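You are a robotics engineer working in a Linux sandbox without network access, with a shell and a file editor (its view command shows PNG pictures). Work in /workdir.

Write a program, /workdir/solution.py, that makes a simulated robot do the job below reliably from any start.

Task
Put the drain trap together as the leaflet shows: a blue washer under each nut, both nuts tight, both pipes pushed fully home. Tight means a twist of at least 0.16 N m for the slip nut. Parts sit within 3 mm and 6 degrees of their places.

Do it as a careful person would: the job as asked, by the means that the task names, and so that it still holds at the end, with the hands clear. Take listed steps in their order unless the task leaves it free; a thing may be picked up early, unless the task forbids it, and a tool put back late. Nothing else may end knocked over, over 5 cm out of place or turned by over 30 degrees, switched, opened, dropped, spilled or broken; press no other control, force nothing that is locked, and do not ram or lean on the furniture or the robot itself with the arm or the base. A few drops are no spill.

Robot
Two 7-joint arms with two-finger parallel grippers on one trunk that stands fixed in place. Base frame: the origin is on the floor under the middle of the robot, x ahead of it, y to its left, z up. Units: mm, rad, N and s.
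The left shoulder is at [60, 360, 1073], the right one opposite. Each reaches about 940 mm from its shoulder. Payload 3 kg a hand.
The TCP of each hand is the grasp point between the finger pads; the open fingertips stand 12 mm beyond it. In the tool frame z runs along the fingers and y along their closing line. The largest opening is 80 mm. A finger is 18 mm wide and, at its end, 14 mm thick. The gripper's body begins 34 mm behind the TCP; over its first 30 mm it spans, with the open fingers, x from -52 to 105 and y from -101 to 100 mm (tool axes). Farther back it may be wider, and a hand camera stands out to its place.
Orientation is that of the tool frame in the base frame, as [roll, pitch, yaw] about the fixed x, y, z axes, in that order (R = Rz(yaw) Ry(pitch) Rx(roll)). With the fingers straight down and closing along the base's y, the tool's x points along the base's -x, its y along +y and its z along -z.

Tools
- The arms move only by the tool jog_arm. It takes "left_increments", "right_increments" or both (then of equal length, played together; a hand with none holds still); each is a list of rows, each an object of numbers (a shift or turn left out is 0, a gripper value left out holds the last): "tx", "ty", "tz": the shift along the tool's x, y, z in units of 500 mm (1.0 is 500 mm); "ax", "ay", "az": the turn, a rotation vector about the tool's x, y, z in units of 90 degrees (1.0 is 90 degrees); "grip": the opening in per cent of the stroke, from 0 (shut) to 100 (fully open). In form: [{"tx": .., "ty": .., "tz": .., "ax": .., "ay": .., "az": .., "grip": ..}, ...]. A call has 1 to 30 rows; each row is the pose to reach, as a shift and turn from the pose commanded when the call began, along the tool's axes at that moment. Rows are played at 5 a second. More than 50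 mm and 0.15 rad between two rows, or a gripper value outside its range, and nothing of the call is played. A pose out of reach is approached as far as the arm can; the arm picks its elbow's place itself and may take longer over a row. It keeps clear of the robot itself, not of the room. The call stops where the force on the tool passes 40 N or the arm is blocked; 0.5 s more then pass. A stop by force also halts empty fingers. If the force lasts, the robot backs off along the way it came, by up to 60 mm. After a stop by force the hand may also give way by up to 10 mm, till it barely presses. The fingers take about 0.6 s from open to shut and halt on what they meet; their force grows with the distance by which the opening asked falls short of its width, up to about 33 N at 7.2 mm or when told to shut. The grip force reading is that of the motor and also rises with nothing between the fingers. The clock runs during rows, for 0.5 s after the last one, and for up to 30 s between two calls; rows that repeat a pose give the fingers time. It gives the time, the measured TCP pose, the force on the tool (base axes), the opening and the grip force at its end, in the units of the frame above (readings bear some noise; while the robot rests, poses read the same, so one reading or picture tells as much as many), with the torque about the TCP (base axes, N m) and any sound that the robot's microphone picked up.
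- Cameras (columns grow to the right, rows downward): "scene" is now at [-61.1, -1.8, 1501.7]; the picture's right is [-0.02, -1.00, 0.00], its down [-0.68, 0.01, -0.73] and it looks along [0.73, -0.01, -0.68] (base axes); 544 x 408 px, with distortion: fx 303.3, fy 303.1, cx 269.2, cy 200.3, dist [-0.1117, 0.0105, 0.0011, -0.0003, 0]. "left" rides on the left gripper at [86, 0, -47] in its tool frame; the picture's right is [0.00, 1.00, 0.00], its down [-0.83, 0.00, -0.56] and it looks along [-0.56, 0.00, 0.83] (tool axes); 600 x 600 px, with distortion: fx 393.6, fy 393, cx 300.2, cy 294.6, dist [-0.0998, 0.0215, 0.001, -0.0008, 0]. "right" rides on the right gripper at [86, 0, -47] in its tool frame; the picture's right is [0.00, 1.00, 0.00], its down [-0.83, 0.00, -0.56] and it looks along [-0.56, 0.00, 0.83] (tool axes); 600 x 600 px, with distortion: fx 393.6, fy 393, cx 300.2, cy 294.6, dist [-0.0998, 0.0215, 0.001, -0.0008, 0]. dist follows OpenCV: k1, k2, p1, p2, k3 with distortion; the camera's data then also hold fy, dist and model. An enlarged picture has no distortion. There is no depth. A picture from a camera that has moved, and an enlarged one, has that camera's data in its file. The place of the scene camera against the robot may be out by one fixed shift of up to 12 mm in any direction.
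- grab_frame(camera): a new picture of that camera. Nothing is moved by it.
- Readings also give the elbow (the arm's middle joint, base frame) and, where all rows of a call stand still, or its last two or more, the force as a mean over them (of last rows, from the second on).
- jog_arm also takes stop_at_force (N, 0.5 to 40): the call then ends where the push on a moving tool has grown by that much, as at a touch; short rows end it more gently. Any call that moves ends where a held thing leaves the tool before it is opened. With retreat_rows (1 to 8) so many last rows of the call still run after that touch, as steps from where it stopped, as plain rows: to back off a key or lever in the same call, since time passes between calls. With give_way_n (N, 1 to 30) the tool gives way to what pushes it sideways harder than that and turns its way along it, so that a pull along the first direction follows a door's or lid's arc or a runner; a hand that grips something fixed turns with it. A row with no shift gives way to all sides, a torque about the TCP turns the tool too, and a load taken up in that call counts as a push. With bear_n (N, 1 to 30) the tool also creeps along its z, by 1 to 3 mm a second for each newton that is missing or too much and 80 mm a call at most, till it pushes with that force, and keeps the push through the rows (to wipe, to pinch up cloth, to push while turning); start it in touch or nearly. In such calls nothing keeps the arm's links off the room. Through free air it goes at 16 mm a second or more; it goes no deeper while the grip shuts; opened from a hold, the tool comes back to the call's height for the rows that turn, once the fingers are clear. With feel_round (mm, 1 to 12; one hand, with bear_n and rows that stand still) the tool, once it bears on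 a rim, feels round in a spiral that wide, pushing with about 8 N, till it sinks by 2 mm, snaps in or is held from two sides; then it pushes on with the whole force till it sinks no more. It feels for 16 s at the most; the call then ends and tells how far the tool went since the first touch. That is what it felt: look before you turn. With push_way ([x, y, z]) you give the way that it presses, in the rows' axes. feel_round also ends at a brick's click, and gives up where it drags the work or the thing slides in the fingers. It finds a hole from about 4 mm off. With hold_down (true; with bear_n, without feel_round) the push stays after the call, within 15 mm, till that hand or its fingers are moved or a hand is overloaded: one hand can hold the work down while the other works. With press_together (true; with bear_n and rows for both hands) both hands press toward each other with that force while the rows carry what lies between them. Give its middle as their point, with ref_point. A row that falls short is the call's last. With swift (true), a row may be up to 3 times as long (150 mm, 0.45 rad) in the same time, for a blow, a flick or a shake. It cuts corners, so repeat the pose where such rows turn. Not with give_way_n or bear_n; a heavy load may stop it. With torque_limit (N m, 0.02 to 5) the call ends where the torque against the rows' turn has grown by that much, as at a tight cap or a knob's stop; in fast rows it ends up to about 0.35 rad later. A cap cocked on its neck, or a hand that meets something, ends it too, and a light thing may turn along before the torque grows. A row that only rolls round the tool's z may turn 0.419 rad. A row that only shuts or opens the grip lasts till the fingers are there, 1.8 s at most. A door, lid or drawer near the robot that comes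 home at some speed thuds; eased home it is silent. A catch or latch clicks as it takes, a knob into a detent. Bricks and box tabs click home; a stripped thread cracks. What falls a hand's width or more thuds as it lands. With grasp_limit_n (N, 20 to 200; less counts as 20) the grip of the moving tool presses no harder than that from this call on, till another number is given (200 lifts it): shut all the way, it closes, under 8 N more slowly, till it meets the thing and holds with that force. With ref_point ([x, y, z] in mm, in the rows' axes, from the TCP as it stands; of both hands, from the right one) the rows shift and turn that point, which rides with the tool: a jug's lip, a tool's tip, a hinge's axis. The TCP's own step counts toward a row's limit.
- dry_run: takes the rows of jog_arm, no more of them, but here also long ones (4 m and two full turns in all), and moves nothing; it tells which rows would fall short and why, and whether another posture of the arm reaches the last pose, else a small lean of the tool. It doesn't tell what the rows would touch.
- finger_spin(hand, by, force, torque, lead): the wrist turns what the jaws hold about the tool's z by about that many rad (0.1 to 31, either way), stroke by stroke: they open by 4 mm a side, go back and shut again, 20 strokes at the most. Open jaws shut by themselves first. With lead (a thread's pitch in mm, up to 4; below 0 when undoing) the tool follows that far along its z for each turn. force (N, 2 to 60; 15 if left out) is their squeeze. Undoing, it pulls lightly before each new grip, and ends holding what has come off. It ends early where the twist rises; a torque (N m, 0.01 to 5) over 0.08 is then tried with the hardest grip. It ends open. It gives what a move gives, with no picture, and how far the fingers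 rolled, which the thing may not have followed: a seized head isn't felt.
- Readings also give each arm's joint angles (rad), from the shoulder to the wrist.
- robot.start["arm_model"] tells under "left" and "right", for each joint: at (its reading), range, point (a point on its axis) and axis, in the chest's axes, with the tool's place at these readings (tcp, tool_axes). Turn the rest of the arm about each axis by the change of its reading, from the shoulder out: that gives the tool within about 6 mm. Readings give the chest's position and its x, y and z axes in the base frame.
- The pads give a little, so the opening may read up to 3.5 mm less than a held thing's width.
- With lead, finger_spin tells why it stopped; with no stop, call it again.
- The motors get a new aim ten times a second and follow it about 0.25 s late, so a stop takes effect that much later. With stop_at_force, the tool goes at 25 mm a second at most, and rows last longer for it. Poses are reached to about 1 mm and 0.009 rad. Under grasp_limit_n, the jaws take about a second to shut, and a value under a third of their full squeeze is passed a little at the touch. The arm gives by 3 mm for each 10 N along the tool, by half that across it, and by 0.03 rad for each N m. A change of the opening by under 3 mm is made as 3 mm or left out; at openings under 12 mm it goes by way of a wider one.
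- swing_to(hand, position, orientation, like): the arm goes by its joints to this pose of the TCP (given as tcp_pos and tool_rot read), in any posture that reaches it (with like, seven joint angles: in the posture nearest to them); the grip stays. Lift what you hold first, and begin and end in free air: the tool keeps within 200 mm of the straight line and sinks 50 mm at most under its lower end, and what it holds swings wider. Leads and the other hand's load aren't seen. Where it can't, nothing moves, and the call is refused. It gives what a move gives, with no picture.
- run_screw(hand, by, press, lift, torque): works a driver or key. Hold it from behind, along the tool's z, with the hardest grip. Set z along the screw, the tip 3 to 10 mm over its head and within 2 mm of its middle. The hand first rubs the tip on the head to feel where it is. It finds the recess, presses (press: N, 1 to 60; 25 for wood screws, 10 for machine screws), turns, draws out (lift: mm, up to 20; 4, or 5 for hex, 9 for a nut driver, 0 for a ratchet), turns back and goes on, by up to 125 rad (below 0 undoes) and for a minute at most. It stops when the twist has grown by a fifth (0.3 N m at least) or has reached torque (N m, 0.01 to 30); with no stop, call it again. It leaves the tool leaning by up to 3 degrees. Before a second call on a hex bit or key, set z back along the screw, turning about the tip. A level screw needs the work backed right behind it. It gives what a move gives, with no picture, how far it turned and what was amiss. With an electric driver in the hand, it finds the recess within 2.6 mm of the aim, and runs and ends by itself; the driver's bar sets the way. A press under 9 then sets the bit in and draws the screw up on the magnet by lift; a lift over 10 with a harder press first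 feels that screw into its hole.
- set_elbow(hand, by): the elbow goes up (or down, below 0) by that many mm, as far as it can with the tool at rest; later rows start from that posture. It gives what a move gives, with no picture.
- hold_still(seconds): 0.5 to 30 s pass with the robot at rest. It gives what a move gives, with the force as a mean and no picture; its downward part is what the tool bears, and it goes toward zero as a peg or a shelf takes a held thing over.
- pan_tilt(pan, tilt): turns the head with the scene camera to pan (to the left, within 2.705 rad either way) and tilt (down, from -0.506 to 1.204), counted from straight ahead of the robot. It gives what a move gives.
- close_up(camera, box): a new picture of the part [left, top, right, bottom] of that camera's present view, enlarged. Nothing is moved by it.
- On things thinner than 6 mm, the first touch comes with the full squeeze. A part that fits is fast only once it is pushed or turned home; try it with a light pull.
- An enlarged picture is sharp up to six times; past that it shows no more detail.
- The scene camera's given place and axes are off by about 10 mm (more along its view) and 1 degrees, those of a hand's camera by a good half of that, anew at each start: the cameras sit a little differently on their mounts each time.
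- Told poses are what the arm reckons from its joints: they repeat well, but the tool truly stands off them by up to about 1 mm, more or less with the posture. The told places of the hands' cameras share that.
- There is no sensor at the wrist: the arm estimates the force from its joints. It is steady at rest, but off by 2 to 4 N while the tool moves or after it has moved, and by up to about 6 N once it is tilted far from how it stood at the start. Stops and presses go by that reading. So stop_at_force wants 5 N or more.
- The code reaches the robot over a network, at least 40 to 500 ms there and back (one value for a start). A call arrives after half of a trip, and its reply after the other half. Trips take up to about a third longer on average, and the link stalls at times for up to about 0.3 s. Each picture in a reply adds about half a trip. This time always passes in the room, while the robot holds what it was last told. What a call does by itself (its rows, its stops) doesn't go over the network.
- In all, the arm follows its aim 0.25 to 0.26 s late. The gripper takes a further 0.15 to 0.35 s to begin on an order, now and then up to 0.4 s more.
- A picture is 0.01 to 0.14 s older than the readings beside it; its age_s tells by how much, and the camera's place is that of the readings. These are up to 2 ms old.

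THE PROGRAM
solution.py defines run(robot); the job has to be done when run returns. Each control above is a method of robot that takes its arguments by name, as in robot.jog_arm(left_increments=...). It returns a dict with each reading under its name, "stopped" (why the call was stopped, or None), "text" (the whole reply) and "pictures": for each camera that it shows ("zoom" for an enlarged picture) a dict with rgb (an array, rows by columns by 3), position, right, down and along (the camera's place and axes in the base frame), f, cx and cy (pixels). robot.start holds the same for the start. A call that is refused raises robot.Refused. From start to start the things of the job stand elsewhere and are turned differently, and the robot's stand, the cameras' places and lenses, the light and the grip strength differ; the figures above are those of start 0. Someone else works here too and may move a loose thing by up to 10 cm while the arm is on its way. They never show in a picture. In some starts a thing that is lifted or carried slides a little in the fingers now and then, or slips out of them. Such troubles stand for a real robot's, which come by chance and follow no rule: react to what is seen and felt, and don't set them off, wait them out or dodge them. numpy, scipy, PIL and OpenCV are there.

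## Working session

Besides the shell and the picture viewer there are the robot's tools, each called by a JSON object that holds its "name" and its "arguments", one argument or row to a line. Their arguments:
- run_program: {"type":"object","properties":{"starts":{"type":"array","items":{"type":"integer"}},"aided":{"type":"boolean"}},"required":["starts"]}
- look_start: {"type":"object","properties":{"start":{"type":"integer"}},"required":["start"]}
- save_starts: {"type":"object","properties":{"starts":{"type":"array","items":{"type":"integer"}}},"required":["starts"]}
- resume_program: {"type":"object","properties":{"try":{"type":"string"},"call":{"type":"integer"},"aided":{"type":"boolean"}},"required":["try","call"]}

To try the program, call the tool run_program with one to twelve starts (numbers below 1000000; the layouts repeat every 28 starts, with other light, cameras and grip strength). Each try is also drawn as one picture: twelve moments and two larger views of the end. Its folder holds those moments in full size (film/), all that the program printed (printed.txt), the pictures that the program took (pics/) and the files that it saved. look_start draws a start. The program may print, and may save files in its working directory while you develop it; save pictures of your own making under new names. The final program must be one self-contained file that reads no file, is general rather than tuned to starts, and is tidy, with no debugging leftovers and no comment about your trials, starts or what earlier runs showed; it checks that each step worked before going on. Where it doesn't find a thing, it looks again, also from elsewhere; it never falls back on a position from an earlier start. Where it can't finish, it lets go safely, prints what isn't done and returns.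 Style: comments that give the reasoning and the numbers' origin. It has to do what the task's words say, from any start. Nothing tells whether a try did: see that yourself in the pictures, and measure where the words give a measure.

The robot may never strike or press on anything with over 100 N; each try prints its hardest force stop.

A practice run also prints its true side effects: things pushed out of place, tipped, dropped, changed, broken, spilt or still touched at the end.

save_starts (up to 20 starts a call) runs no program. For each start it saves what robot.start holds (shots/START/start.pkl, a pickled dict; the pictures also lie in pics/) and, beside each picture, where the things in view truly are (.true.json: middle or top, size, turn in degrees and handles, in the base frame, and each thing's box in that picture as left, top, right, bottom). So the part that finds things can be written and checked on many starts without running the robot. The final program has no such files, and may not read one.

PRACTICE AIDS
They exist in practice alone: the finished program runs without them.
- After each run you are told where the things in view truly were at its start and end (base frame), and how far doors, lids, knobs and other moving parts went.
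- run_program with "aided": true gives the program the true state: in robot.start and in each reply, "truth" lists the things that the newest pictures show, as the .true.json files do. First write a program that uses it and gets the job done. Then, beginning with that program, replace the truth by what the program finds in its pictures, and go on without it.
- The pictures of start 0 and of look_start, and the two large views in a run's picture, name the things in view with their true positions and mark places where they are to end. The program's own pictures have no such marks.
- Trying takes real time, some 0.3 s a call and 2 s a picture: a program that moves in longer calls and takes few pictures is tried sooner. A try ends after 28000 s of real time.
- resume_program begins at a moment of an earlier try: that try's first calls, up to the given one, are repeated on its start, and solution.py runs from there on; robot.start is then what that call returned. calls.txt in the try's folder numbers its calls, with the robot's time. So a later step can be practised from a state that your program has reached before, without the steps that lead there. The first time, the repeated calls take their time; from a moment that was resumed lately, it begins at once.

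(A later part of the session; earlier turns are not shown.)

```bash
cd /workdir/dev && sed -n 255,292p p6_job.py; echo ------; cat p5_plan.py
```

```text
        """Pass the load to the other hand. True if that one can then fit it."""
        load, kind, giver = self.load, self.load.kind, self.load.arm
        taker, opening, behind = self.other(giver), kind.width + 2 * PLAY, pose(-130 * Z)
        self.park(taker)
        plans = ((frame, hold, fitting)
                 for holds, fitting in zip(onward_holds(self.scene, giver, taker, kind, which), (True, False))
                 for hold in holds[apart(kind, load.hold, holds)][:24]
                 for frame in meetings(self.scene, giver, load.hold, taker, hold)[:6])
        for frame, hold, fitting in plans:
            if giver.can_follow(frame @ load.hold):
                if gap(giver.aim, frame @ load.hold)[0] > 100:  # it may still stand in the taker's way
                    self.travel(giver, frame @ load.hold)
                if taker.can_follow(frame @ hold @ behind, frame @ hold):
                    break
        else:
            raise Trouble(f"the other hand can't take the {kind.name} over")
        self.travel(giver, frame @ load.hold)
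        try:
            taker.move(*self.scene.way(taker, frame @ hold @ behind, STROKE), opening=opening)
            self.look_at_load()
            if not apart(kind, load.hold, hold, 2)[0]:
                raise Trouble(f"the {kind.name} has slid too far to be handed over")
            taker.move(load.part.frame @ hold @ pose(-40 * Z), step=18)
            if taker.feel(load.part.frame @ hold, PUSH, 5):
                raise Trouble(f"the second hand met something beside the {kind.name}")
            taker.grip(kind.width - SQUEEZE)
            taken = Load(load.part, taker, self.scene.free_place())
            if not taken.held:
                raise Trouble(f"the second hand did not close on the {kind.name}")
            self.load = taken
        finally:
            spare = self.other(self.load.arm)
            spare.grip(opening)
            spare.move(spare.aim @ behind, step=18)
        self.look_at_load()
        return fitting

    def release(self):
------
# ---------------------------------------------------------------------------
# The scene as it is believed to be, and planning in it
# ---------------------------------------------------------------------------


class Part:
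    def __init__(self, kind, frame):
        self.kind, self.frame = kind, frame

    @property
    def middle(self):
        return carry(self.frame, self.kind.middle)

    @property
    def fallen(self):
        return angle(self.frame[:3, 2], Z) > 40

    def distance(self, points):
        return self.kind.distance(carry(inverse(self.frame), points))

    def solid(self, points):
        return self.kind.solid(carry(inverse(self.frame), points))


def outline(parts, others):
    """The edge model of some parts as one body, in the first one's frame, less what others hide."""
    def model(eye):
        eye, rows = carry(parts[0].frame, eye), []
        for part in parts:
            edges = placed(part.kind.edges(carry(inverse(part.frame), eye)), part.frame)
            for other in others:
                if other is not part and np.linalg.norm(other.middle - part.middle) < 160:
                    edges = unhidden(edges, eye, other.solid)
            rows.append(edges)
        return placed(np.concatenate(rows), inverse(parts[0].frame))
    return model


# Points on the hand's surface in the tool frame, from the robot's data and from pictures of it.
PAD = np.array([p for p in grid(span(8.8, 0.8), [0], np.arange(-5, 12.1, 0.5)) if abs(p[0]) + p[2] < 18.7])
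PAD_MIDDLE = 3.4
FINGER = np.r_[grid([-6.6, 6.6], [0, 14.3], [12]), grid([-8.8, 0, 8.8], [0, 14.3], [-5, 9.5]),
               grid([-11, 0, 11], [26.3], [-21, -30])]
HAND = np.r_[grid([-22, 0, 22], span(100, 20), [-34]), grid([-31, 31], span(100, 20), [-60, -80, -100]),
             grid([75, 105], [-13, 13], [-34, -65]), grid([52], [-13, 13], [-62]),  # the camera and its strut
             grid([-37, -52], [-15, 15], [-35, -72]),
             np.concatenate([r * spokes(16) + z * Z for r, z in ((45, -105), (60, -130), (60, -160))])]
LENS = np.array([[86.0, 0, -47]])
WRIST_RADIUS = 65.0


def finger_points(opening):
    one = FINGER + Y * opening / 2
    return np.r_[one, one * [1, -1, 1]]


def from_hand(points, width):
    """Distance to a hand whose fingers open and shut on a part of that width, in its tool frame."""
    p = np.concatenate([points[..., :1], abs(points[..., 1:2]), points[..., 2:]], -1)
    return np.minimum.reduce([box_distance(p, (-11, width / 2, -34), (11, width / 2 + 35, 12)),
                              box_distance(p, (-31, -100, -105), (31, 100, -34)),
                              box_distance(p, (-52, -15, -72), (105, 15, -34)),
                              cylinder_distance(p, WRIST_RADIUS, -270, -105)])


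class Scene:
    def __init__(self, bench):
        self.bench, self.loose = bench, []
        self.levels = [bench[2, 3]]  # the board's height, by each look at the bend
        # Each mouth, with what has been fitted to it so far.
        self.stacks = {which: [Part(MOUTH, bench @ mouth_frame(which))] for which in MOUTH_HEIGHTS}

    @property
    def fitted(self):
        return self.stacks["low"] + self.stacks["high"]

    @property
    def parts(self):
        return self.loose + self.fitted

    def base(self, kind, which):
        """What a part is fitted to. The tailpiece has some play, so for the red washer it counts alone."""
        stack = self.stacks[which]
        return [part for part in stack if part.kind is TAILPIECE] if kind is RED_WASHER else stack

    def seat(self, kind, which):
        """Where a part belongs in the finished trap."""
        if kind is RED_WASHER:
            frames = [part.frame for part in self.base(kind, which)] + [self.seat(TAILPIECE, which)]
            return frames[0] @ pose((TAILPIECE.height - SPIGOT) * Z)
        depth = {BLUE_WASHER: RECESS, NUT: NUT_SEATS}.get(kind, SOCKET)
        return self.stacks[which][0].frame @ pose(-depth * Z, about(Z, -90))  # the outlet points away

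    def under(self, part):
        """What a part lies on at a mouth. It is taken from there as it was put there, with the fingers at the rim."""
        return [other for other in self.fitted if other.distance(part.middle) < 12]

    def free_place(self, body=10 * Z):
        """The place in the middle of the board's near half, where both hands reach, with most room for a body."""
        places = carry(self.bench, grid([-150, -125], span(50, 10), [0]))
        return pose(places[self.distance(places[:, None] + body).min(1).argmax()])

    def over_floor(self, points):
        """Distance to what things lie on: table, board and the two pairs of rails."""
        p = carry(inverse(self.bench), points)
        p[..., 1] = abs(p[..., 1])
        return np.minimum.reduce([p[..., 2] + BOARD_THICKNESS, box_distance(p, (-200, -260, -50), (100, 260, 0)),
                                  box_distance(p, (-157, 96, 0), (-93, 124, RAIL_HEIGHT))])

    def from_trap(self, points, spared=()):
        """Distance to the cradle, the two pegs beside it, the bend and what is fitted to it."""
        p = carry(inverse(self.bench), points)
        found = [box_distance(p, (-34, -82, 0), (34, 82, 64)), box_distance(p, (-25, -82, 0), (25, 82, 80)),
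                 cylinder_distance(p - (20, 200, 0), 16, 0, 32), cylinder_distance(p - (20, -160, 0), 16, 0, 32)]
        found += [cylinder_distance(p - mouth_frame(which)[:3, 3], MOUTH.radius, -100, -16) for which in self.stacks]
        return np.minimum.reduce(found + [part.distance(points) for part in self.fitted if part not in spared])

    def distance(self, points, spared=()):
        """Distance to all but the floor. The leaflet stands 130 mm or more behind the bend, leaning back."""
        leaflet = (carry(inverse(self.bench), points) - 130 * X) @ [-0.94, 0, 0.34]
        return np.minimum.reduce([leaflet, self.from_trap(points, spared)]
                                 + [part.distance(points) for part in self.loose if part not in spared])

    def room(self, arm, tools, opening, spared=()):
        """For each pose, how many mm the hand has to spare beyond the doubt in the models.

        The fingers may touch the spared parts, and come right down to the floor.
        """
        def free(points):
            return np.minimum(self.over_floor(points), self.distance(points))

        fingers, wrists = carry_each(tools, finger_points(opening)), np.array([arm.wrist(tool) for tool in tools])
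        floor = self.over_floor(fingers).min(1)
        return np.minimum.reduce([np.where(floor > 0, np.inf, floor), self.distance(fingers, spared).min(1) - 1.5,
                                  free(carry_each(tools, HAND)).min(1) - 3, free(wrists) - WRIST_RADIUS])

    def way(self, arm, end, opening, load=None):
        """The lowest clear way to a pose: up, across and down. load: points of a held part (tool frame)."""
        below = finger_points(opening) if load is None else np.r_[finger_points(opening), load]

        def room(tools):
            tools = [arm.drawn_in(tool) for tool in tools]
            points = carry_each(tools, below)
            return min(self.room(arm, tools, opening).min(), self.distance(points).min(), self.over_floor(points).min())

        def in_the_open(tool):
            """The nearest pose on the same level that has nothing above it; the outlet overhangs."""
            for shift in [0 * X] + [far * way for far in (25, 50, 80, 120) for way in spokes(12)]:
                out = shifted(tool, shift)
                if (arm.reaches(out, 0) or not shift.any()) and room(arm.route([out, shifted(out, 180 * Z)], tool, step=20)) > 2:
                    return out
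            return tool

        first, last = in_the_open(arm.aim), in_the_open(end)
        for level in min(first[2, 3], last[2, 3]) + np.arange(0, 400, 20):
            a, b = (shifted(tool, Z * max(level - tool[2, 3], 0)) for tool in (first, last))
            if room([a] + arm.line(a, b, 12, 5)) > 15:
                tools = arm.route([first, a, b], step=35) + arm.route([last, end], b, step=18)  # arrive slowly
                return [arm.drawn_in(tool) for tool in tools[:-1]] + [end]
        raise Trouble(f"the {arm.hand} hand has no clear way")


PLAY = 8.0    # how much wider than a part the fingers open to let go of it
HOVER = 50.0  # from this far over a grasp, the hand's camera has the part in the middle of its picture


def over(tool, height=HOVER):
    """The pose from which the fingers come down round a part without brushing it."""
    closing = tool[:3, 1]
    return shifted(tool, height * (Z - (Z @ closing) * closing))


def ring_hold(lean, lowest, band):
    """The tool in a ring's frame: the pads end at the height lowest, and meet the band with their middle."""
    axes = attitude(0, lean)
    pad = PAD @ axes.T
    rise = lowest - pad[:, 2].min()
    meeting = (pad[:, 2] + rise >= band[0]) & (pad[:, 2] + rise <= band[1])
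    return pose([-pad[meeting, 0].mean(), 0, rise], axes)


def pipe_hold(point, axes):
    return pose(point - PAD_MIDDLE * axes[:, 2], axes)


def holds(kind):
    """The ways to hold a part, as (the tool in the part's frame, a cost).

    The mouths lie at the limit of an upright hand's reach. Leaning about the
    closing line gains reach and leaves the grip as it is.
    """
    leans = range(-40, 41, 5)
    if kind is BLUE_WASHER:  # it has to stand out under the fingertips to enter its recess
        return [(ring_hold(lean, 1.5, (2, 6)), (lean / 12) ** 2) for lean in leans]
    if kind is RED_WASHER:
        return [(ring_hold(lean, 6, (SPIGOT, 13)), (lean / 15) ** 2) for lean in leans]
    if kind is NUT:  # held high, the hand passes over the other mouth
        return [(ring_hold(lean, lowest, (0, 18)), (lean / 15) ** 2 + lowest / 6)
                for lean in leans for lowest in (4, 7, 10)]
    if kind is TAILPIECE:  # just under the flange; the steep leans are for one that lies
        return [(pipe_hold(85 * Z, attitude(0, lean)), (lean / 25 - 0.6) ** 2) for lean in range(-80, 81, 10)]
    # With the camera low beyond the outlet, it sees the elbow's lower end and the mouth.
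    return [(pipe_hold(np.array([60, 0, ELBOW.level]), about(X, tilt) @ attitude(180, lean)),
             abs(lean - 25) / 10 + abs(tilt) / 15) for lean in (15, 25, 35) for tilt in range(-40, 41, 10)]


def spun(frame):
    return [frame @ pose(axes=about(Z, spin)) for spin in range(0, 360, 10)]


def stances(kind, frame):
    """The poses that count as the same for a part."""
    return spun(frame) if kind.symmetric else [frame]


@functools.cache
def any_holds(kind):
    """Ways to hold a part from all sides, for one that has fallen over."""
    if kind in PIPES.values():
        stations = ([pose(z * Z) for z in (15, 35, 55, 85)] if kind is TAILPIECE else
                    [pose(z * Z) for z in (15, 35, 55)]
                    + [pose(ELBOW.outlet - back * X, about(Y, 90)) for back in (15, 35, 55)])
        found = [frame @ pipe_hold(0 * Z, attitude(0, side * lean)) for station in stations for frame in spun(station)
                 for lean in (50, 70, 90, 110, 130) for side in (1, -1)]
    else:
        found = [frame @ ring_hold(lean, 1, (0, kind.height - SPIGOT * (kind is RED_WASHER and side[2, 2] < 0)))
                 for side in (pose(), kind.swap) for frame in spun(side) for lean in range(-90, 91, 10)]
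    body = np.r_[HAND, finger_points(kind.width + 2 * PLAY)]
    clear = kind.distance(carry_each(found, body)).min(1) > 2
    in_sight = kind.distance(carry_each(found, LENS))[:, 0] > 40  # any nearer, it fills the picture
    return np.array(found)[clear & in_sight]


def apart(kind, hold, others, room=6):
    """For each of the other holds, whether a second hand can take it while the first one has its hold."""
    body = np.r_[HAND, finger_points(kind.width), finger_points(kind.width + 2 * PLAY)]
    others = inverse(hold) @ np.reshape(others, (-1, 4, 4))
    facing = others[:, 2, 2] < 0.1  # so that each hand backs away from the other
    facing[facing] = np.minimum(*(from_hand(carry_each(frames, body), kind.width).min(1)
                                  for frames in (others[facing], np.linalg.inv(others[facing])))) > room
    return facing


def costs(scene, arm, tools, opening, spared, rise=HOVER):
    """How awkward it is to come down to each of these poses; infinite where it can't be done."""
    result = np.full(len(tools), np.inf)
    near = [i for i, tool in enumerate(tools) if tool[2, 2] < -0.1 and arm.reaches(tool) and arm.reaches(over(tool, rise))]
    if near:
        steps = [over(tools[i], height) for i in near for height in range(0, 160, 25)]
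        for i, rooms in zip(near, scene.room(arm, steps, opening, spared).reshape(len(near), -1)):
            room, roofed = rooms[:3].min(), rooms.min() < 2  # under a roof the hand has to come in from the side
            if room > 0:
                slack = min(arm.slack(tools[i]), arm.slack(over(tools[i], rise)))
                twist = arm.yaw(tools[i]) - arm.bearing(tools[i][:3, 3])
                result[i] = (max(12 - room, 0) / 5) ** 2 + (max(30 - slack, 0) / 15) ** 2 + (twist / 80) ** 2 + 2 * roofed
    return result


def goals(scene, arm, kind, which, hold, rise=40):
    """The spins with which a part so held can be set on its seat, best first, each after its cost."""
    spins, seat = stances(kind, pose()), scene.seat(kind, which)
    each = costs(scene, arm, [seat @ spin @ hold for spin in spins], kind.width + PLAY, scene.stacks[which],
                 ENTRY[kind] + rise)
    return [(each[i], spins[i]) for i in np.argsort(each) if each[i] < np.inf]


def approaches(scene, arm, part, tools):
    """Those of some tool poses in which a part can be grasped, as (cost, the tool, opening)."""
    for opening, extra in ((part.kind.width + 2 * PLAY, 0), (part.kind.width + PLAY, 1)):
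        each = costs(scene, arm, tools, opening, [part] + scene.under(part))
        each += (5 * np.array(tools)[:, 2, 1]) ** 2 * part.kind.symmetric  # a finger that is lower meets the table
        yield from ((each[i] + extra, tools[i], opening) for i in np.flatnonzero(each < np.inf))


Grasp = collections.namedtuple("Grasp", "cost part arm tool opening goal")


def grasps(scene, arms, parts, which):
    """Grasps that suit both where a part lies and where it goes, best first."""
    kind, found = parts[0].kind, []
    for hold, cost in sorted(holds(kind), key=lambda entry: entry[1]):
        if found and cost > found[0].cost + 1:
            break
        for arm in arms:
            for there, spin in goals(scene, arm, kind, which, hold)[:1]:
                for part in parts:
                    tools = [frame @ hold for frame in stances(kind, part.frame)]
                    found += [Grasp(cost + there + here, part, arm, tool, opening, scene.seat(kind, which) @ spin @ hold)
                              for here, tool, opening in approaches(scene, arm, part, tools)]
        found.sort(key=first_item)
    return found


def fitting_holds(scene, arm, kind, which):
    """The best holds with which an arm can fit a part."""
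    found = [(cost + there, hold) for hold, cost in holds(kind) for there, _ in goals(scene, arm, kind, which, hold)[:1]]
    return [spin @ hold for _, hold in sorted(found, key=first_item)[:12] for spin in stances(kind, pose())]


def onward_holds(scene, giver, taker, kind, which):
    """Holds for a hand that takes a part over, best first, in two lists.

    With those of the first it can fit the part. Those of the second leave the giver a hold with which that can.
    """
    merit = np.zeros(len(any_holds(kind)))
    for rank, hold in enumerate(fitting_holds(scene, giver, kind, which)[:36]):
        merit += apart(kind, hold, any_holds(kind)) / (rank + 1)
    return (np.reshape(fitting_holds(scene, taker, kind, which), (-1, 4, 4)),
            any_holds(kind)[np.argsort(-merit)[:np.count_nonzero(merit)]])


def any_grasps(scene, arms, parts, which):
    """Grasps that merely get a part off the table, best first: upright, and with few hand-overs to follow."""
    kind, found = parts[0].kind, []
    for arm, other in (arms, arms[::-1]):
        best = [Grasp(cost + (angle(tool[:3, 2], -Z) / 25) ** 2 + (10 * tool[2, 1]) ** 2, part, arm, tool, opening, None)
                for part in parts for cost, tool, opening in approaches(scene, arm, part, part.frame @ any_holds(kind))]
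        onward = onward_holds(scene, arm, other, kind, which) if best else ()
        for grasp in sorted(best, key=first_item)[:40]:
            once, twice = (apart(kind, inverse(grasp.part.frame) @ grasp.tool, holds).any() for holds in onward)
            found.append(grasp._replace(cost=grasp.cost + (0 if once else 4 if twice else 10)))
    return sorted(found, key=first_item)


def meetings(scene, giver, held, taker, hold):
    """Poses of a part, over the middle of the board's near half, in which both hands can hold it; best first."""
    place, found = carry(scene.bench, [-165, 0, 300]), []
    facing = bringing(unit(held[:3, 2] - hold[:3, 2]), taker.side * Y)  # each hand stays on its own side
    for degrees in range(0, 360, 20):
        axes = about(Y, degrees) @ facing
        frame = pose(place - axes @ (held[:3, 3] + hold[:3, 3]) / 2, axes)
        tools = {giver: frame @ held, taker: frame @ hold}
        if all(tool[2, 2] < 0.2 and arm.reaches(tool) and scene.room(arm, [tool], STROKE)[0] > 15
               for arm, tool in tools.items()):
            found.append((sum((arm.roll(tool) / 90) ** 2 + tool[2, 2] for arm, tool in tools.items()), frame))
    return [frame for _, frame in sorted(found, key=first_item)]


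def strokes(scene, arms, which):
    """Ways to turn a nut, best first: (cost, arm, hold, spin at a stroke's start, degrees in a stroke)."""
    found = []
    for arm in arms:
        for hold, cost in holds(NUT):
            tools = [frame @ hold for frame in stances(NUT, scene.seat(NUT, which))]
            each = costs(scene, arm, tools, NUT.width + PLAY, scene.stacks[which], NUT_SEATS)
            for steps in (4, 6, 9, 12):
                worst = np.max([np.roll(each, i) for i in range(steps + 1)], 0)
                if worst.min() < np.inf:
                    found.append((cost + worst.min() + 30 / steps, arm, hold, 10 * worst.argmin(), 10 * steps))
    return sorted(found, key=first_item)


def rake_pose(scene, arm, pipe, hold, ring, shift):
    """The best pose of the tool in which a held pipe can draw a ring along by the shift, or None.

    The pipe stands aslant, so that the lowest part of its rim dips into the
    ring's hole until it spans the hole, or nearly its own width.
    """
    chord = np.sqrt(PIPE_END ** 2 - min(ring.kind.bore, PIPE_END - 1.5) ** 2)  # from the pipe's axis
    hole, along, found = ring.middle + Z * ring.kind.height / 2, np.linspace(0, 1, 8)[:, None] * shift, []
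    for heading, slant in grid(range(0, 360, 20), (20, 30, 40, 50)):
        axes = about(Z, heading) @ about(Y, slant)
        frames = spun(pose(hole - chord * axes[:, 0], axes))
        each = costs(scene, arm, [frame @ hold for frame in frames], pipe.width, [], 25)
        for i in np.flatnonzero(each < np.inf):
            tools = [shifted(frames[i] @ hold, step) for step in along]
            skin = carry(frames[i], pipe.skin) + along[:, None]
            room = min(scene.room(arm, tools, pipe.width).min(), scene.distance(skin, [ring]).min())
            if room > 3 and scene.over_floor(skin).min() > 3 and arm.reaches(tools[-1]):
                found.append((each[i] + abs(slant - 30) / 20 + 20 / room, tools[0]))
    return min(found, key=first_item)[1] if found else None
```

```bash
cd /workdir/dev && cat p1_core.py p2_parts.py
```

```text
import collections
import copy
import functools

import cv2
import numpy as np
from scipy.spatial.transform import Rotation

# ---------------------------------------------------------------------------
# Poses: 4 x 4 matrices, in mm
# ---------------------------------------------------------------------------

X, Y, Z = np.eye(3)
HANDS = ("left", "right")


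def first_item(entry):
    return entry[0]


def unit(v):
    return v / np.maximum(np.linalg.norm(v, axis=-1, keepdims=True), 1e-9)


def rotation(vector):
    return cv2.Rodrigues(np.array(vector, float))[0]


def about(axis, degrees):
    return rotation(np.asarray(axis) * np.radians(degrees))


def rotation_vector(matrix):
    return Rotation.from_matrix(matrix[:3, :3]).as_rotvec()


def angle(a, b):
    """Degrees between two unit vectors."""
    return np.degrees(np.arccos(np.clip(a @ b, -1, 1)))


def bringing(a, b):
    """The smallest rotation that takes the unit vector a to b."""
    axis = np.cross(a, b)
    if np.linalg.norm(axis) < 1e-9:
        axis = np.cross(a, [0.6, 0.8, 0])
    return about(unit(axis), angle(a, b))


def pose(position=(0, 0, 0), axes=np.eye(3)):
    matrix = np.eye(4)
    matrix[:3, :3], matrix[:3, 3] = axes, position
    return matrix


def inverse(frame):
    return pose(-frame[:3, 3] @ frame[:3, :3], frame[:3, :3].T)


def carry(frame, points):
    """Points given in a frame, expressed in that frame's parent."""
    return np.asarray(points, float) @ frame[:3, :3].T + frame[:3, 3]


def carry_each(frames, points):
    frames = np.asarray(frames)
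    return points @ frames[:, :3, :3].transpose(0, 2, 1) + frames[:, None, :3, 3]


def shifted(frame, shift):
    return pose(frame[:3, 3] + shift, frame[:3, :3])


def turned(frame, turn, pivot):
    return pose(pivot + turn @ (frame[:3, 3] - pivot), turn @ frame[:3, :3])


def between(a, b, share):
    turn = rotation(share * rotation_vector(inverse(a) @ b))
    return pose(a[:3, 3] + share * (b[:3, 3] - a[:3, 3]), a[:3, :3] @ turn)


def gap(a, b):
    """How far two poses are apart: mm and degrees."""
    return (np.linalg.norm(a[:3, 3] - b[:3, 3]),
            np.degrees(np.linalg.norm(rotation_vector(inverse(a) @ b))))


def spokes(count):
    t = (np.arange(count) + 0.5) * 2 * np.pi / count
    return np.c_[np.cos(t), np.sin(t), 0 * t]


def grid(*ranges):
    return np.stack(np.meshgrid(*ranges, indexing="ij"), -1).reshape(-1, len(ranges)).astype(float)


def span(half, step):
    return np.arange(-round(half / step), round(half / step) + 1) * float(step)


# ---------------------------------------------------------------------------
# Pictures, and fitting edge models to them
# ---------------------------------------------------------------------------

# Colour mixes in which an edge is looked for. Wood is poor in blue, so white
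# plastic stands out best in the blue channel alone.
LIGHT, WHITE, BLUE, RED = [0.33, 0.34, 0.33], [0, 0, 1], [-0.7, 0, 0.7], [0.7, -1, 0]
ANY = [0, 0, 0]  # any change of colour, where the background is unknown


class View:
    """One picture with its camera's pose and lens."""

    def __init__(self, picture, frame):
        self.rgb = cv2.GaussianBlur(picture["rgb"].astype(np.float32), (0, 0), 0.7)
        self.frame = frame
        self.focal = np.array([picture["f"], picture.get("fy", picture["f"])])
        self.centre = np.array([picture["cx"], picture["cy"]])
        self.dist = np.array(picture.get("dist", np.zeros(5)), float)
        self.hidden = np.zeros(self.rgb.shape[:2], np.uint8)

    @property
    def eye(self):
        return self.frame[:3, 3]

    def project(self, points):
        q = (points - self.eye) @ self.frame[:3, :3]
        depth = np.maximum(q[..., 2], 1.0)
        x, y = np.clip(q[..., 0] / depth, -3, 3), np.clip(q[..., 1] / depth, -3, 3)
        k1, k2, p1, p2, k3 = self.dist
        r = x * x + y * y
        return np.stack([x * k + 2 * p1 * x * y + p2 * (r + 2 * x * x),
                         y * k + 2 * p2 * x * y + p1 * (r + 2 * y * y)], -1) * self.focal + self.centre

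    def rays(self, pixels):
        flat = (np.asarray(pixels, float).reshape(-1, 1, 2) - self.centre) / self.focal
        flat = cv2.undistortPoints(flat, np.eye(3), self.dist)[:, 0]
        return unit(np.c_[flat, np.ones(len(flat))]) @ self.frame[:3, :3].T

    def sample(self, pixels, image=None):
        pixels = pixels.astype(np.float32)
        return cv2.remap(self.rgb if image is None else image, pixels[..., 0], pixels[..., 1],
                         cv2.INTER_LINEAR, borderMode=cv2.BORDER_REPLICATE)

    def shows(self, pixels):
        size = np.array(self.hidden.shape[::-1])
        at = np.clip(np.round(pixels), 0, size - 1).astype(int)
        inside = ((pixels > 3) & (pixels < size - 4)).all(-1)
        return inside & (self.hidden[at[..., 1], at[..., 0]] == 0)

    def hide(self, corners):
        """Leave what lies behind a convex body out of later fits."""
        hull = cv2.convexHull(np.round(self.project(corners)).astype(np.int32))
        cv2.fillConvexPoly(self.hidden, hull, 1)
        cv2.polylines(self.hidden, [hull], True, 1, 5)


def edge(points, tangents, rising, mix):
    """Edge samples as rows of: point, tangent, the way in which the mix rises, the mix."""
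    return np.stack(np.broadcast_arrays(points, tangents, rising, np.array(mix, float)), 1)


def placed(edges, frame):
    return np.concatenate([carry(frame, edges[:, :1]), edges[:, 1:3] @ frame[:3, :3].T, edges[:, 3:]], 1)


def drawn(view, frame, edges):
    """Where edge samples fall in a picture, and their normals there."""
    at, along, up = (view.project(carry(frame, edges[:, 0] + 0.1 * d))
                     for d in (0, edges[:, 1], edges[:, 2]))
    normal = unit((along - at)[:, ::-1] * [1, -1])
    return at, normal * np.where(((up - at) * normal).sum(1) < 0, -1, 1)[:, None]


def steepness(change, mix):
    """How well a change of colour suits an edge. In shade or before the leaflet, white may be the darker side."""
    mixed, plain = (change * mix).sum(-1), np.linalg.norm(change, axis=-1) / 1.73
    return np.where((mix == WHITE).all(-1), np.maximum(mixed, plain / 2), np.where(mix.any(-1), mixed, plain))


def snap(view, at, normal, mix, reach):
    """The offset (px) of the best edge along each normal, and whether there is one."""
    t = np.arange(-reach - 1, reach + 1.1, 0.5)
    profile = view.sample(at[:, None] + t[:, None] * normal[:, None])
    slope, t = steepness(profile[:, 2:] - profile[:, :-2], mix[:, None]), t[2:-2]
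    before, peak, after = slope[:, :-2], slope[:, 1:-1], slope[:, 2:]
    merit = np.sqrt(np.maximum(peak, 0)) * (peak >= before) * (peak >= after)
    best = np.arange(len(at)), np.argmax(merit * np.exp(-0.5 * (t / reach) ** 2), 1)
    a, b, c = before[best], peak[best], after[best]
    offset = t[best[1]] + np.clip(0.25 * (a - c) / np.minimum(a - 2 * b + c, -1e-6), -0.5, 0.5)
    return offset, merit[best] ** 2 > 2.5  # grey levels a pixel: above the smoothed grain


def fit(views, model, frame, loose, reaches=(6, 4, 2.5, 1.5), pivot=(0, 0, 0)):
    """Refine a pose so that the model's edges lie on those of the pictures.

    model(eye) gives the edges seen from a point of its own frame. loose is how
    far the first pose may be out: mm along and degrees about its three axes.
    Returns the pose and the share of the visible samples that lie on an edge.
    """
    scale = np.r_[loose[:3], np.radians(loose[3:])]

    def moved(x):
        x = x * scale
        return frame @ shifted(turned(np.eye(4), rotation(x[3:]), np.array(pivot)), x[:3])

    def misses(x):
        there = moved(x)
        return np.concatenate([((view.project(carry(there, points)) - found) * normal).sum(1)
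                               for view, points, found, normal in matches])

    x = np.zeros(6)
    for reach in reaches:
        now, matches, visible = moved(x), [], 0
        for view in views:
            edges = model(carry(inverse(now), view.eye))
            at, normal = drawn(view, now, edges)
            seen = view.shows(at)
            if seen.sum() < max(10, 0.3 * len(at)):
                continue
            offset, good = snap(view, at, normal, edges[:, 3], reach)
            good &= seen
            visible += seen.sum()
            matches.append((view, edges[good, 0], (at + offset[:, None] * normal)[good], normal[good]))
        if sum(len(match[1]) for match in matches) < 10:
            return frame, 0.0
        for _ in range(3):
            miss = misses(x)
            slopes = np.stack([(misses(x + 1e-3 * e) - miss) / 1e-3 for e in np.eye(6)], 1)
            # Cauchy weights drop wrong matches; a match counts as good to a pixel.
            weighted = slopes / (1 + (3 * miss / reach) ** 2)[:, None]
            x = x - np.linalg.solve(weighted.T @ slopes + np.eye(6), weighted.T @ miss + x)
    # From near by, the models' own doubt of half a millimetre is more than the pictures'.
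    nearest = min(np.linalg.norm(view.eye - carry(frame, pivot)) / view.focal[0] for view in views)
    return moved(x), (abs(misses(x)) < max(0.8, 0.5 / nearest)).sum() / visible


def search(view, model, frames, shifts, width=2.0):
    """Coarse match: the best of some poses, each tried with every shift (base axes)."""
    smooth = cv2.GaussianBlur(view.rgb, (0, 0), width / 2)
    best, most = frames[0], -np.inf
    for frame in frames:
        edges = model(carry(inverse(frame), view.eye))[::2]
        if not len(edges):
            continue
        step = width * drawn(view, frame, edges)[1]
        at = view.project(carry(frame, edges[:, 0]) + shifts[:, None])
        change = view.sample(at + step, smooth) - view.sample(at - step, smooth)
        # The cap keeps a few harsh edges from outvoting many fair ones.
        scores = (np.tanh(steepness(change, edges[:, 3]) / 20) * view.shows(at)).mean(1)
        if scores.max() > most:
            best, most = shifted(frame, shifts[scores.argmax()]), scores.max()
    return best


# ---------------------------------------------------------------------------
# The hand as its own camera sees it
# ---------------------------------------------------------------------------

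# Straight edges of a finger, measured from hand pictures: from, to (tool x,
# distance out from the pad's face, tool z), samples, and for the borders of the
# black pad the way in which the picture gets lighter.
FINGER_EDGES = [
    ((8.89, 9.31, -4.07), (8.64, 9.38, 9.43), 14, (0, 1, 0)),
    ((7.46, 7.94, -5.43), (-8.58, 8.10, -5.27), 12, (0, 1, 0)),
    ((-9.09, 7.47, -4.91), (-8.90, 0.54, -4.81), 7, (-1, 0, 0)),
    ((6.89, 8.33, 11.71), (6.44, 0.49, 11.87), 8, (0, 0, 1)),
    ((-9.17, 8.61, -6.48), (-10.63, 17.69, -21.98), 20, None),
    ((8.77, 14.30, -4.18), (8.60, 14.25, 9.35), 10, None),
    ((8.66, 7.76, -4.88), (8.68, 0.52, -4.86), 5, None),
]


def finger_edges(opening):
    rows = []
    for mirror in ([1, 1, 1], [1, -1, 1]):
        for a, b, count, lighter in FINGER_EDGES:
            a, b = (np.array([a, b]) + Y * opening / 2) * mirror
            points = a + (b - a) * ((np.arange(count) + 0.5) / count)[:, None]
            rows.append(edge(points, unit(b - a), np.multiply(lighter or Y, mirror),
                             LIGHT if lighter else ANY))
    return np.concatenate(rows)


def told_frame(picture):
    axes = np.c_[picture["right"], picture["down"], picture["along"]]
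    return pose(picture["position"], Rotation.from_matrix(axes).as_matrix())


def find_mount(pictures, told, opening):
    """The camera's true pose in the tool frame, from where it sees the fingers."""
    views = [View(picture, told) for picture in pictures]
    edges = finger_edges(opening)
    # In the mean of the pictures the fingers stay sharp while the background fades.
    mean = View(dict(pictures[0], rgb=np.mean([p["rgb"] for p in pictures], 0)), told)
    # The mount is out by some 4 mm across the view and 7 mm along it; cover over three times that.
    shifts = grid(span(13, 1), span(13, 1), span(26, 2)) @ told[:3, :3].T
    first = search(mean, lambda eye: edges, [pose()], shifts, 3.0)
    seen, share = fit(views, lambda eye: edges, first, [5, 5, 5, 0.8, 0.8, 0.8])
    return inverse(seen) @ told, share


def hide_fingers(view, tool, opening):
    pad = grid([-9, 9], [0, 14.5], [-5.5, 12])
    shank = np.r_[grid([-9, 9], [8, 16], [-5]), grid([-11, 11], [17, 27], [-22, -34])]
    for mirror in ([1, 1, 1], [1, -1, 1]):
        for piece in (pad, shank):
            view.hide(carry(tool, (piece + Y * opening / 2) * mirror))
    view.hide(carry(tool, grid([-20, 20], span(100, 20), [-34, -50])))


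# ---------------------------------------------------------------------------
# The parts. All sizes were measured in enlarged hand pictures. A part's frame
# lies in the middle of the face that is lowest in the finished trap, z up.
# ---------------------------------------------------------------------------


def beyond(*excesses):
    """The distance to a body, from how far points lie beyond its faces; below 0 inside."""
    return np.sqrt(sum(np.maximum(e, 0) ** 2 for e in excesses)) + np.minimum(np.maximum.reduce(excesses), 0)


def cylinder_distance(points, radius, low, high):
    x, y, z = np.moveaxis(points, -1, 0)
    return beyond(np.sqrt(x * x + y * y) - radius, np.maximum(low - z, z - high))


def box_distance(points, low, high):
    return beyond(*(np.maximum(a - p, p - b) for p, a, b in zip(np.moveaxis(points, -1, 0), low, high)))


def flanks(eye, middles, ways, radius, mix):
    """The two lines along which the sight grazes a tube."""
    toward = eye - middles
    toward = toward - (toward * ways).sum(-1, keepdims=True) * ways
    near = np.minimum(radius / np.maximum(np.linalg.norm(toward, axis=1, keepdims=True), 1e-6), 1)
    toward = unit(toward)
    outs = [near * toward + side * np.sqrt(1 - near ** 2) * np.cross(ways, toward) for side in (1, -1)]
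    return np.concatenate([edge(middles + radius * out, ways, -out, mix)[near[:, 0] < 1] for out in outs])


def unhidden(edges, eye, solid):
    """The edge samples that the part itself doesn't cover."""
    steps = np.arange(1.0, 130, 1.5)[:, None]
    return edges[~solid(edges[:, :1] + steps * unit(eye - edges[:, :1])).any(1)]


class Round:
    """A part turned about z. Its walls are lists of (radius, height), bottom to top.

    creases are the heights of inner ridges that show against the part itself,
    unseen those of ridges that never show.
    """

    symmetric = True

    def __init__(self, name, mix, outer, inner, creases=(), unseen=(), width=None):
        self.name, self.mix, self.creases, self.unseen = name, mix, creases, unseen
        self.outer, self.inner = np.array(outer, float), np.array(inner, float)
        self.radius, self.height = self.outer[:, 0].max(), self.outer[-1, 1]
        self.width = width or 2 * self.radius  # where the pads take it
        self.bore = self.inner[-1, 0]
        self.middle = Z * (self.outer[0, 1] + self.height) / 2
        self.swap = pose(self.height * Z, about(X, 180))  # the other way up, in the same place
        self.skin = np.concatenate([self.radius * spokes(12) + Z * z
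                                    for z in np.linspace(0, self.height, 2 + int(self.height / 25))])

    def solid(self, points):
        r, z = np.hypot(points[..., 0], points[..., 1]), points[..., 2]
        return ((r < np.interp(z, self.outer[:, 1], self.outer[:, 0], left=0, right=0) - 0.1)
                & (r > np.interp(z, self.inner[:, 1], self.inner[:, 0]) + 0.1))

    def distance(self, points):
        return cylinder_distance(points, max(self.radius, self.width / 2), self.outer[0, 1], self.height)

    def edges(self, eye):
        section = np.r_[self.outer, self.inner[::-1]]
        sides = np.roll(section, -1, 0) - section
        normals = unit(sides[:, ::-1] * [1, -1])
        out, rows = spokes(72), []
        around = np.cross(Z, out)
        for i, (r, z) in enumerate(section):
            a, b = normals[i - 1], normals[i]
            if a[0] * b[1] - a[1] * b[0] > 0 and z not in self.unseen:  # only a ridge can be part of the outline
                points = r * out + z * Z
                a, b = a[0] * out + a[1] * Z, b[0] * out + b[1] * Z
                faces_a, faces_b = (((eye - points) * n).sum(1) > 0 for n in (a, b))
                rows.append(edge(points, around, -a - b, self.mix)[faces_a != faces_b])
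                if i >= len(self.outer) and z in self.creases:  # a bore is darker than its rim
                    rows.append(edge(points, around, out, LIGHT)[faces_a & faces_b])
            if sides[i, 0] == 0 and sides[i, 1] > 8:
                heights = np.arange(z + 2, z + sides[i, 1] - 1, 3)
                rows.append(flanks(eye, heights[:, None] * Z, Z, r, self.mix))
        return unhidden(np.concatenate(rows), eye, self.solid)


class Elbow:
    """The outlet elbow: up along z, round a quarter circle, then out along x."""

    name, mix, symmetric = "outlet elbow", WHITE, False
    radius, width, bore = 19.0, 38.0, 17.0
    rise, sweep, length = 62.0, 35.0, 95.0  # straight leg, radius of the curve, reach of the outlet
    level = rise + sweep
    height = level + radius
    middle, outlet = np.array([30.0, 0, 70]), np.array([length, 0, level])

    def __init__(self):
        t = np.linspace(0, np.pi / 2, 15)[:, None]
        leg, outlet = np.arange(5, self.rise, 3), np.arange(self.sweep + 3, self.length - 1, 3)
        self.line = np.r_[leg[:, None] * Z,
                          self.sweep * ((1 - np.cos(t)) * X + np.sin(t) * Z) + self.rise * Z,
                          outlet[:, None] * X + self.level * Z]
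        self.ways = np.r_[[Z] * len(leg), np.sin(t) * X + np.cos(t) * Z, [X] * len(outlet)]
        # The two ends differ only in the chamfer, which makes the leg a little longer.
        self.ends = [(Round("end", WHITE, [(rim, 0), (self.radius, 3), (self.radius, 6)],
                            [(self.bore, 0), (self.bore, 6)], creases=(0,), unseen=(6,)), frame)
                     for rim, frame in ((PIPE_END, pose()), (self.radius, pose(self.outlet, about(Y, -90))))]
        self.swap = pose([self.level, 0, self.level], about(unit(X - Z), 180))  # takes each end to the other's place
        self.skin = np.concatenate([carry(pose(self.line[i] - 5 * Z * (i == 0), bringing(Z, self.ways[i])),
                                          self.radius * spokes(8))
                                    for i in np.linspace(0, len(self.line) - 1, 8).astype(int)])

    def distance(self, points):
        x, y, z = points[..., 0], points[..., 1], points[..., 2]
        curve = np.hypot(np.hypot(x - self.sweep, z - self.rise) - self.sweep, y) - self.radius
        outlet = np.stack([z - self.level, y, x], -1)
        return np.minimum.reduce([cylinder_distance(points, self.radius, 0, self.rise + 1),
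                                  np.where((x < self.sweep) & (z > self.rise), curve, np.inf),
                                  cylinder_distance(outlet, self.radius, self.sweep - 1, self.length)])

    def solid(self, points):
        return self.distance(points) < -0.1

    def edges(self, eye):
        rows = [placed(end.edges(carry(inverse(frame), eye)), frame) for end, frame in self.ends]
        rows.append(flanks(eye, self.line, self.ways, self.radius, WHITE))
        return unhidden(np.concatenate(rows), eye, self.solid)


PIPE_END = 17.6  # the radius of the pipes' chamfered ends
BLUE_WASHER = Round("blue washer", BLUE, [(22, 0), (22.85, 2), (22.85, 6), (22, 8)], [(20, 0), (20, 8)], width=46)
RED_WASHER = Round("red washer", RED, [(14.8, 0), (16, 3), (16, 9), (22, 9), (22, 13)],
                   [(12.9, 0), (12.9, 13)], creases=(0, 13))
NUT = Round("slip nut", WHITE, [(28.6, 0), (28.6, 18), (27.3, 19.5)],
            [(26, 0), (26, 16), (20, 16), (21, 19.5)], creases=(19.5,), width=60)  # over its ribs
TAILPIECE = Round("tailpiece", WHITE, [(17.6, 0), (18.9, 3), (18.9, 105), (22, 105), (22, 108)],
                  [(17, 0), (17.15, 108)], creases=(108,), width=38)
ELBOW = Elbow()
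PIPES = {"low": ELBOW, "high": TAILPIECE}
# A mouth of the bend, with its frame in the rim: the washer's recess, then the socket.
MOUTH = Round("mouth", WHITE, [(21, -75), (21, -32), (24, -32), (24, -16), (25.3, -16), (25.3, -1.5), (25, 0)],
              [(17, -75), (17, -30), (19.5, -30), (19.5, -3), (23.45, -3), (23.45, 0)],
              creases=(-30, -3, 0), unseen=(-75, -32, -16))

RECESS, SOCKET = 3.0, 30.4    # under the rim: the washer's seat and the pipe's stop
SPIGOT = 9.0                  # the red washer's length under its flange
MOUTH_SPACING = 90.0
MOUTH_HEIGHTS = {"low": 118.0, "high": 148.0}  # over the board
BOARD_THICKNESS = 18.0
RAIL_HEIGHT = 8.0             # the blue washers are laid out on rails
NUT_RESTS, NUT_SEATS = 4.0, 11.0  # its foot under the rim: set on the thread, and screwed home
NUT_TURNS = 3                 # from the one to the other
# How far over its seat a part's lower face is level with the top of what it goes onto.
ENTRY = {BLUE_WASHER: RECESS, NUT: NUT_SEATS - RECESS + BLUE_WASHER.height, RED_WASHER: SPIGOT,
         TAILPIECE: SOCKET - NUT_SEATS + NUT.height, ELBOW: SOCKET - NUT_SEATS + NUT.height}
```

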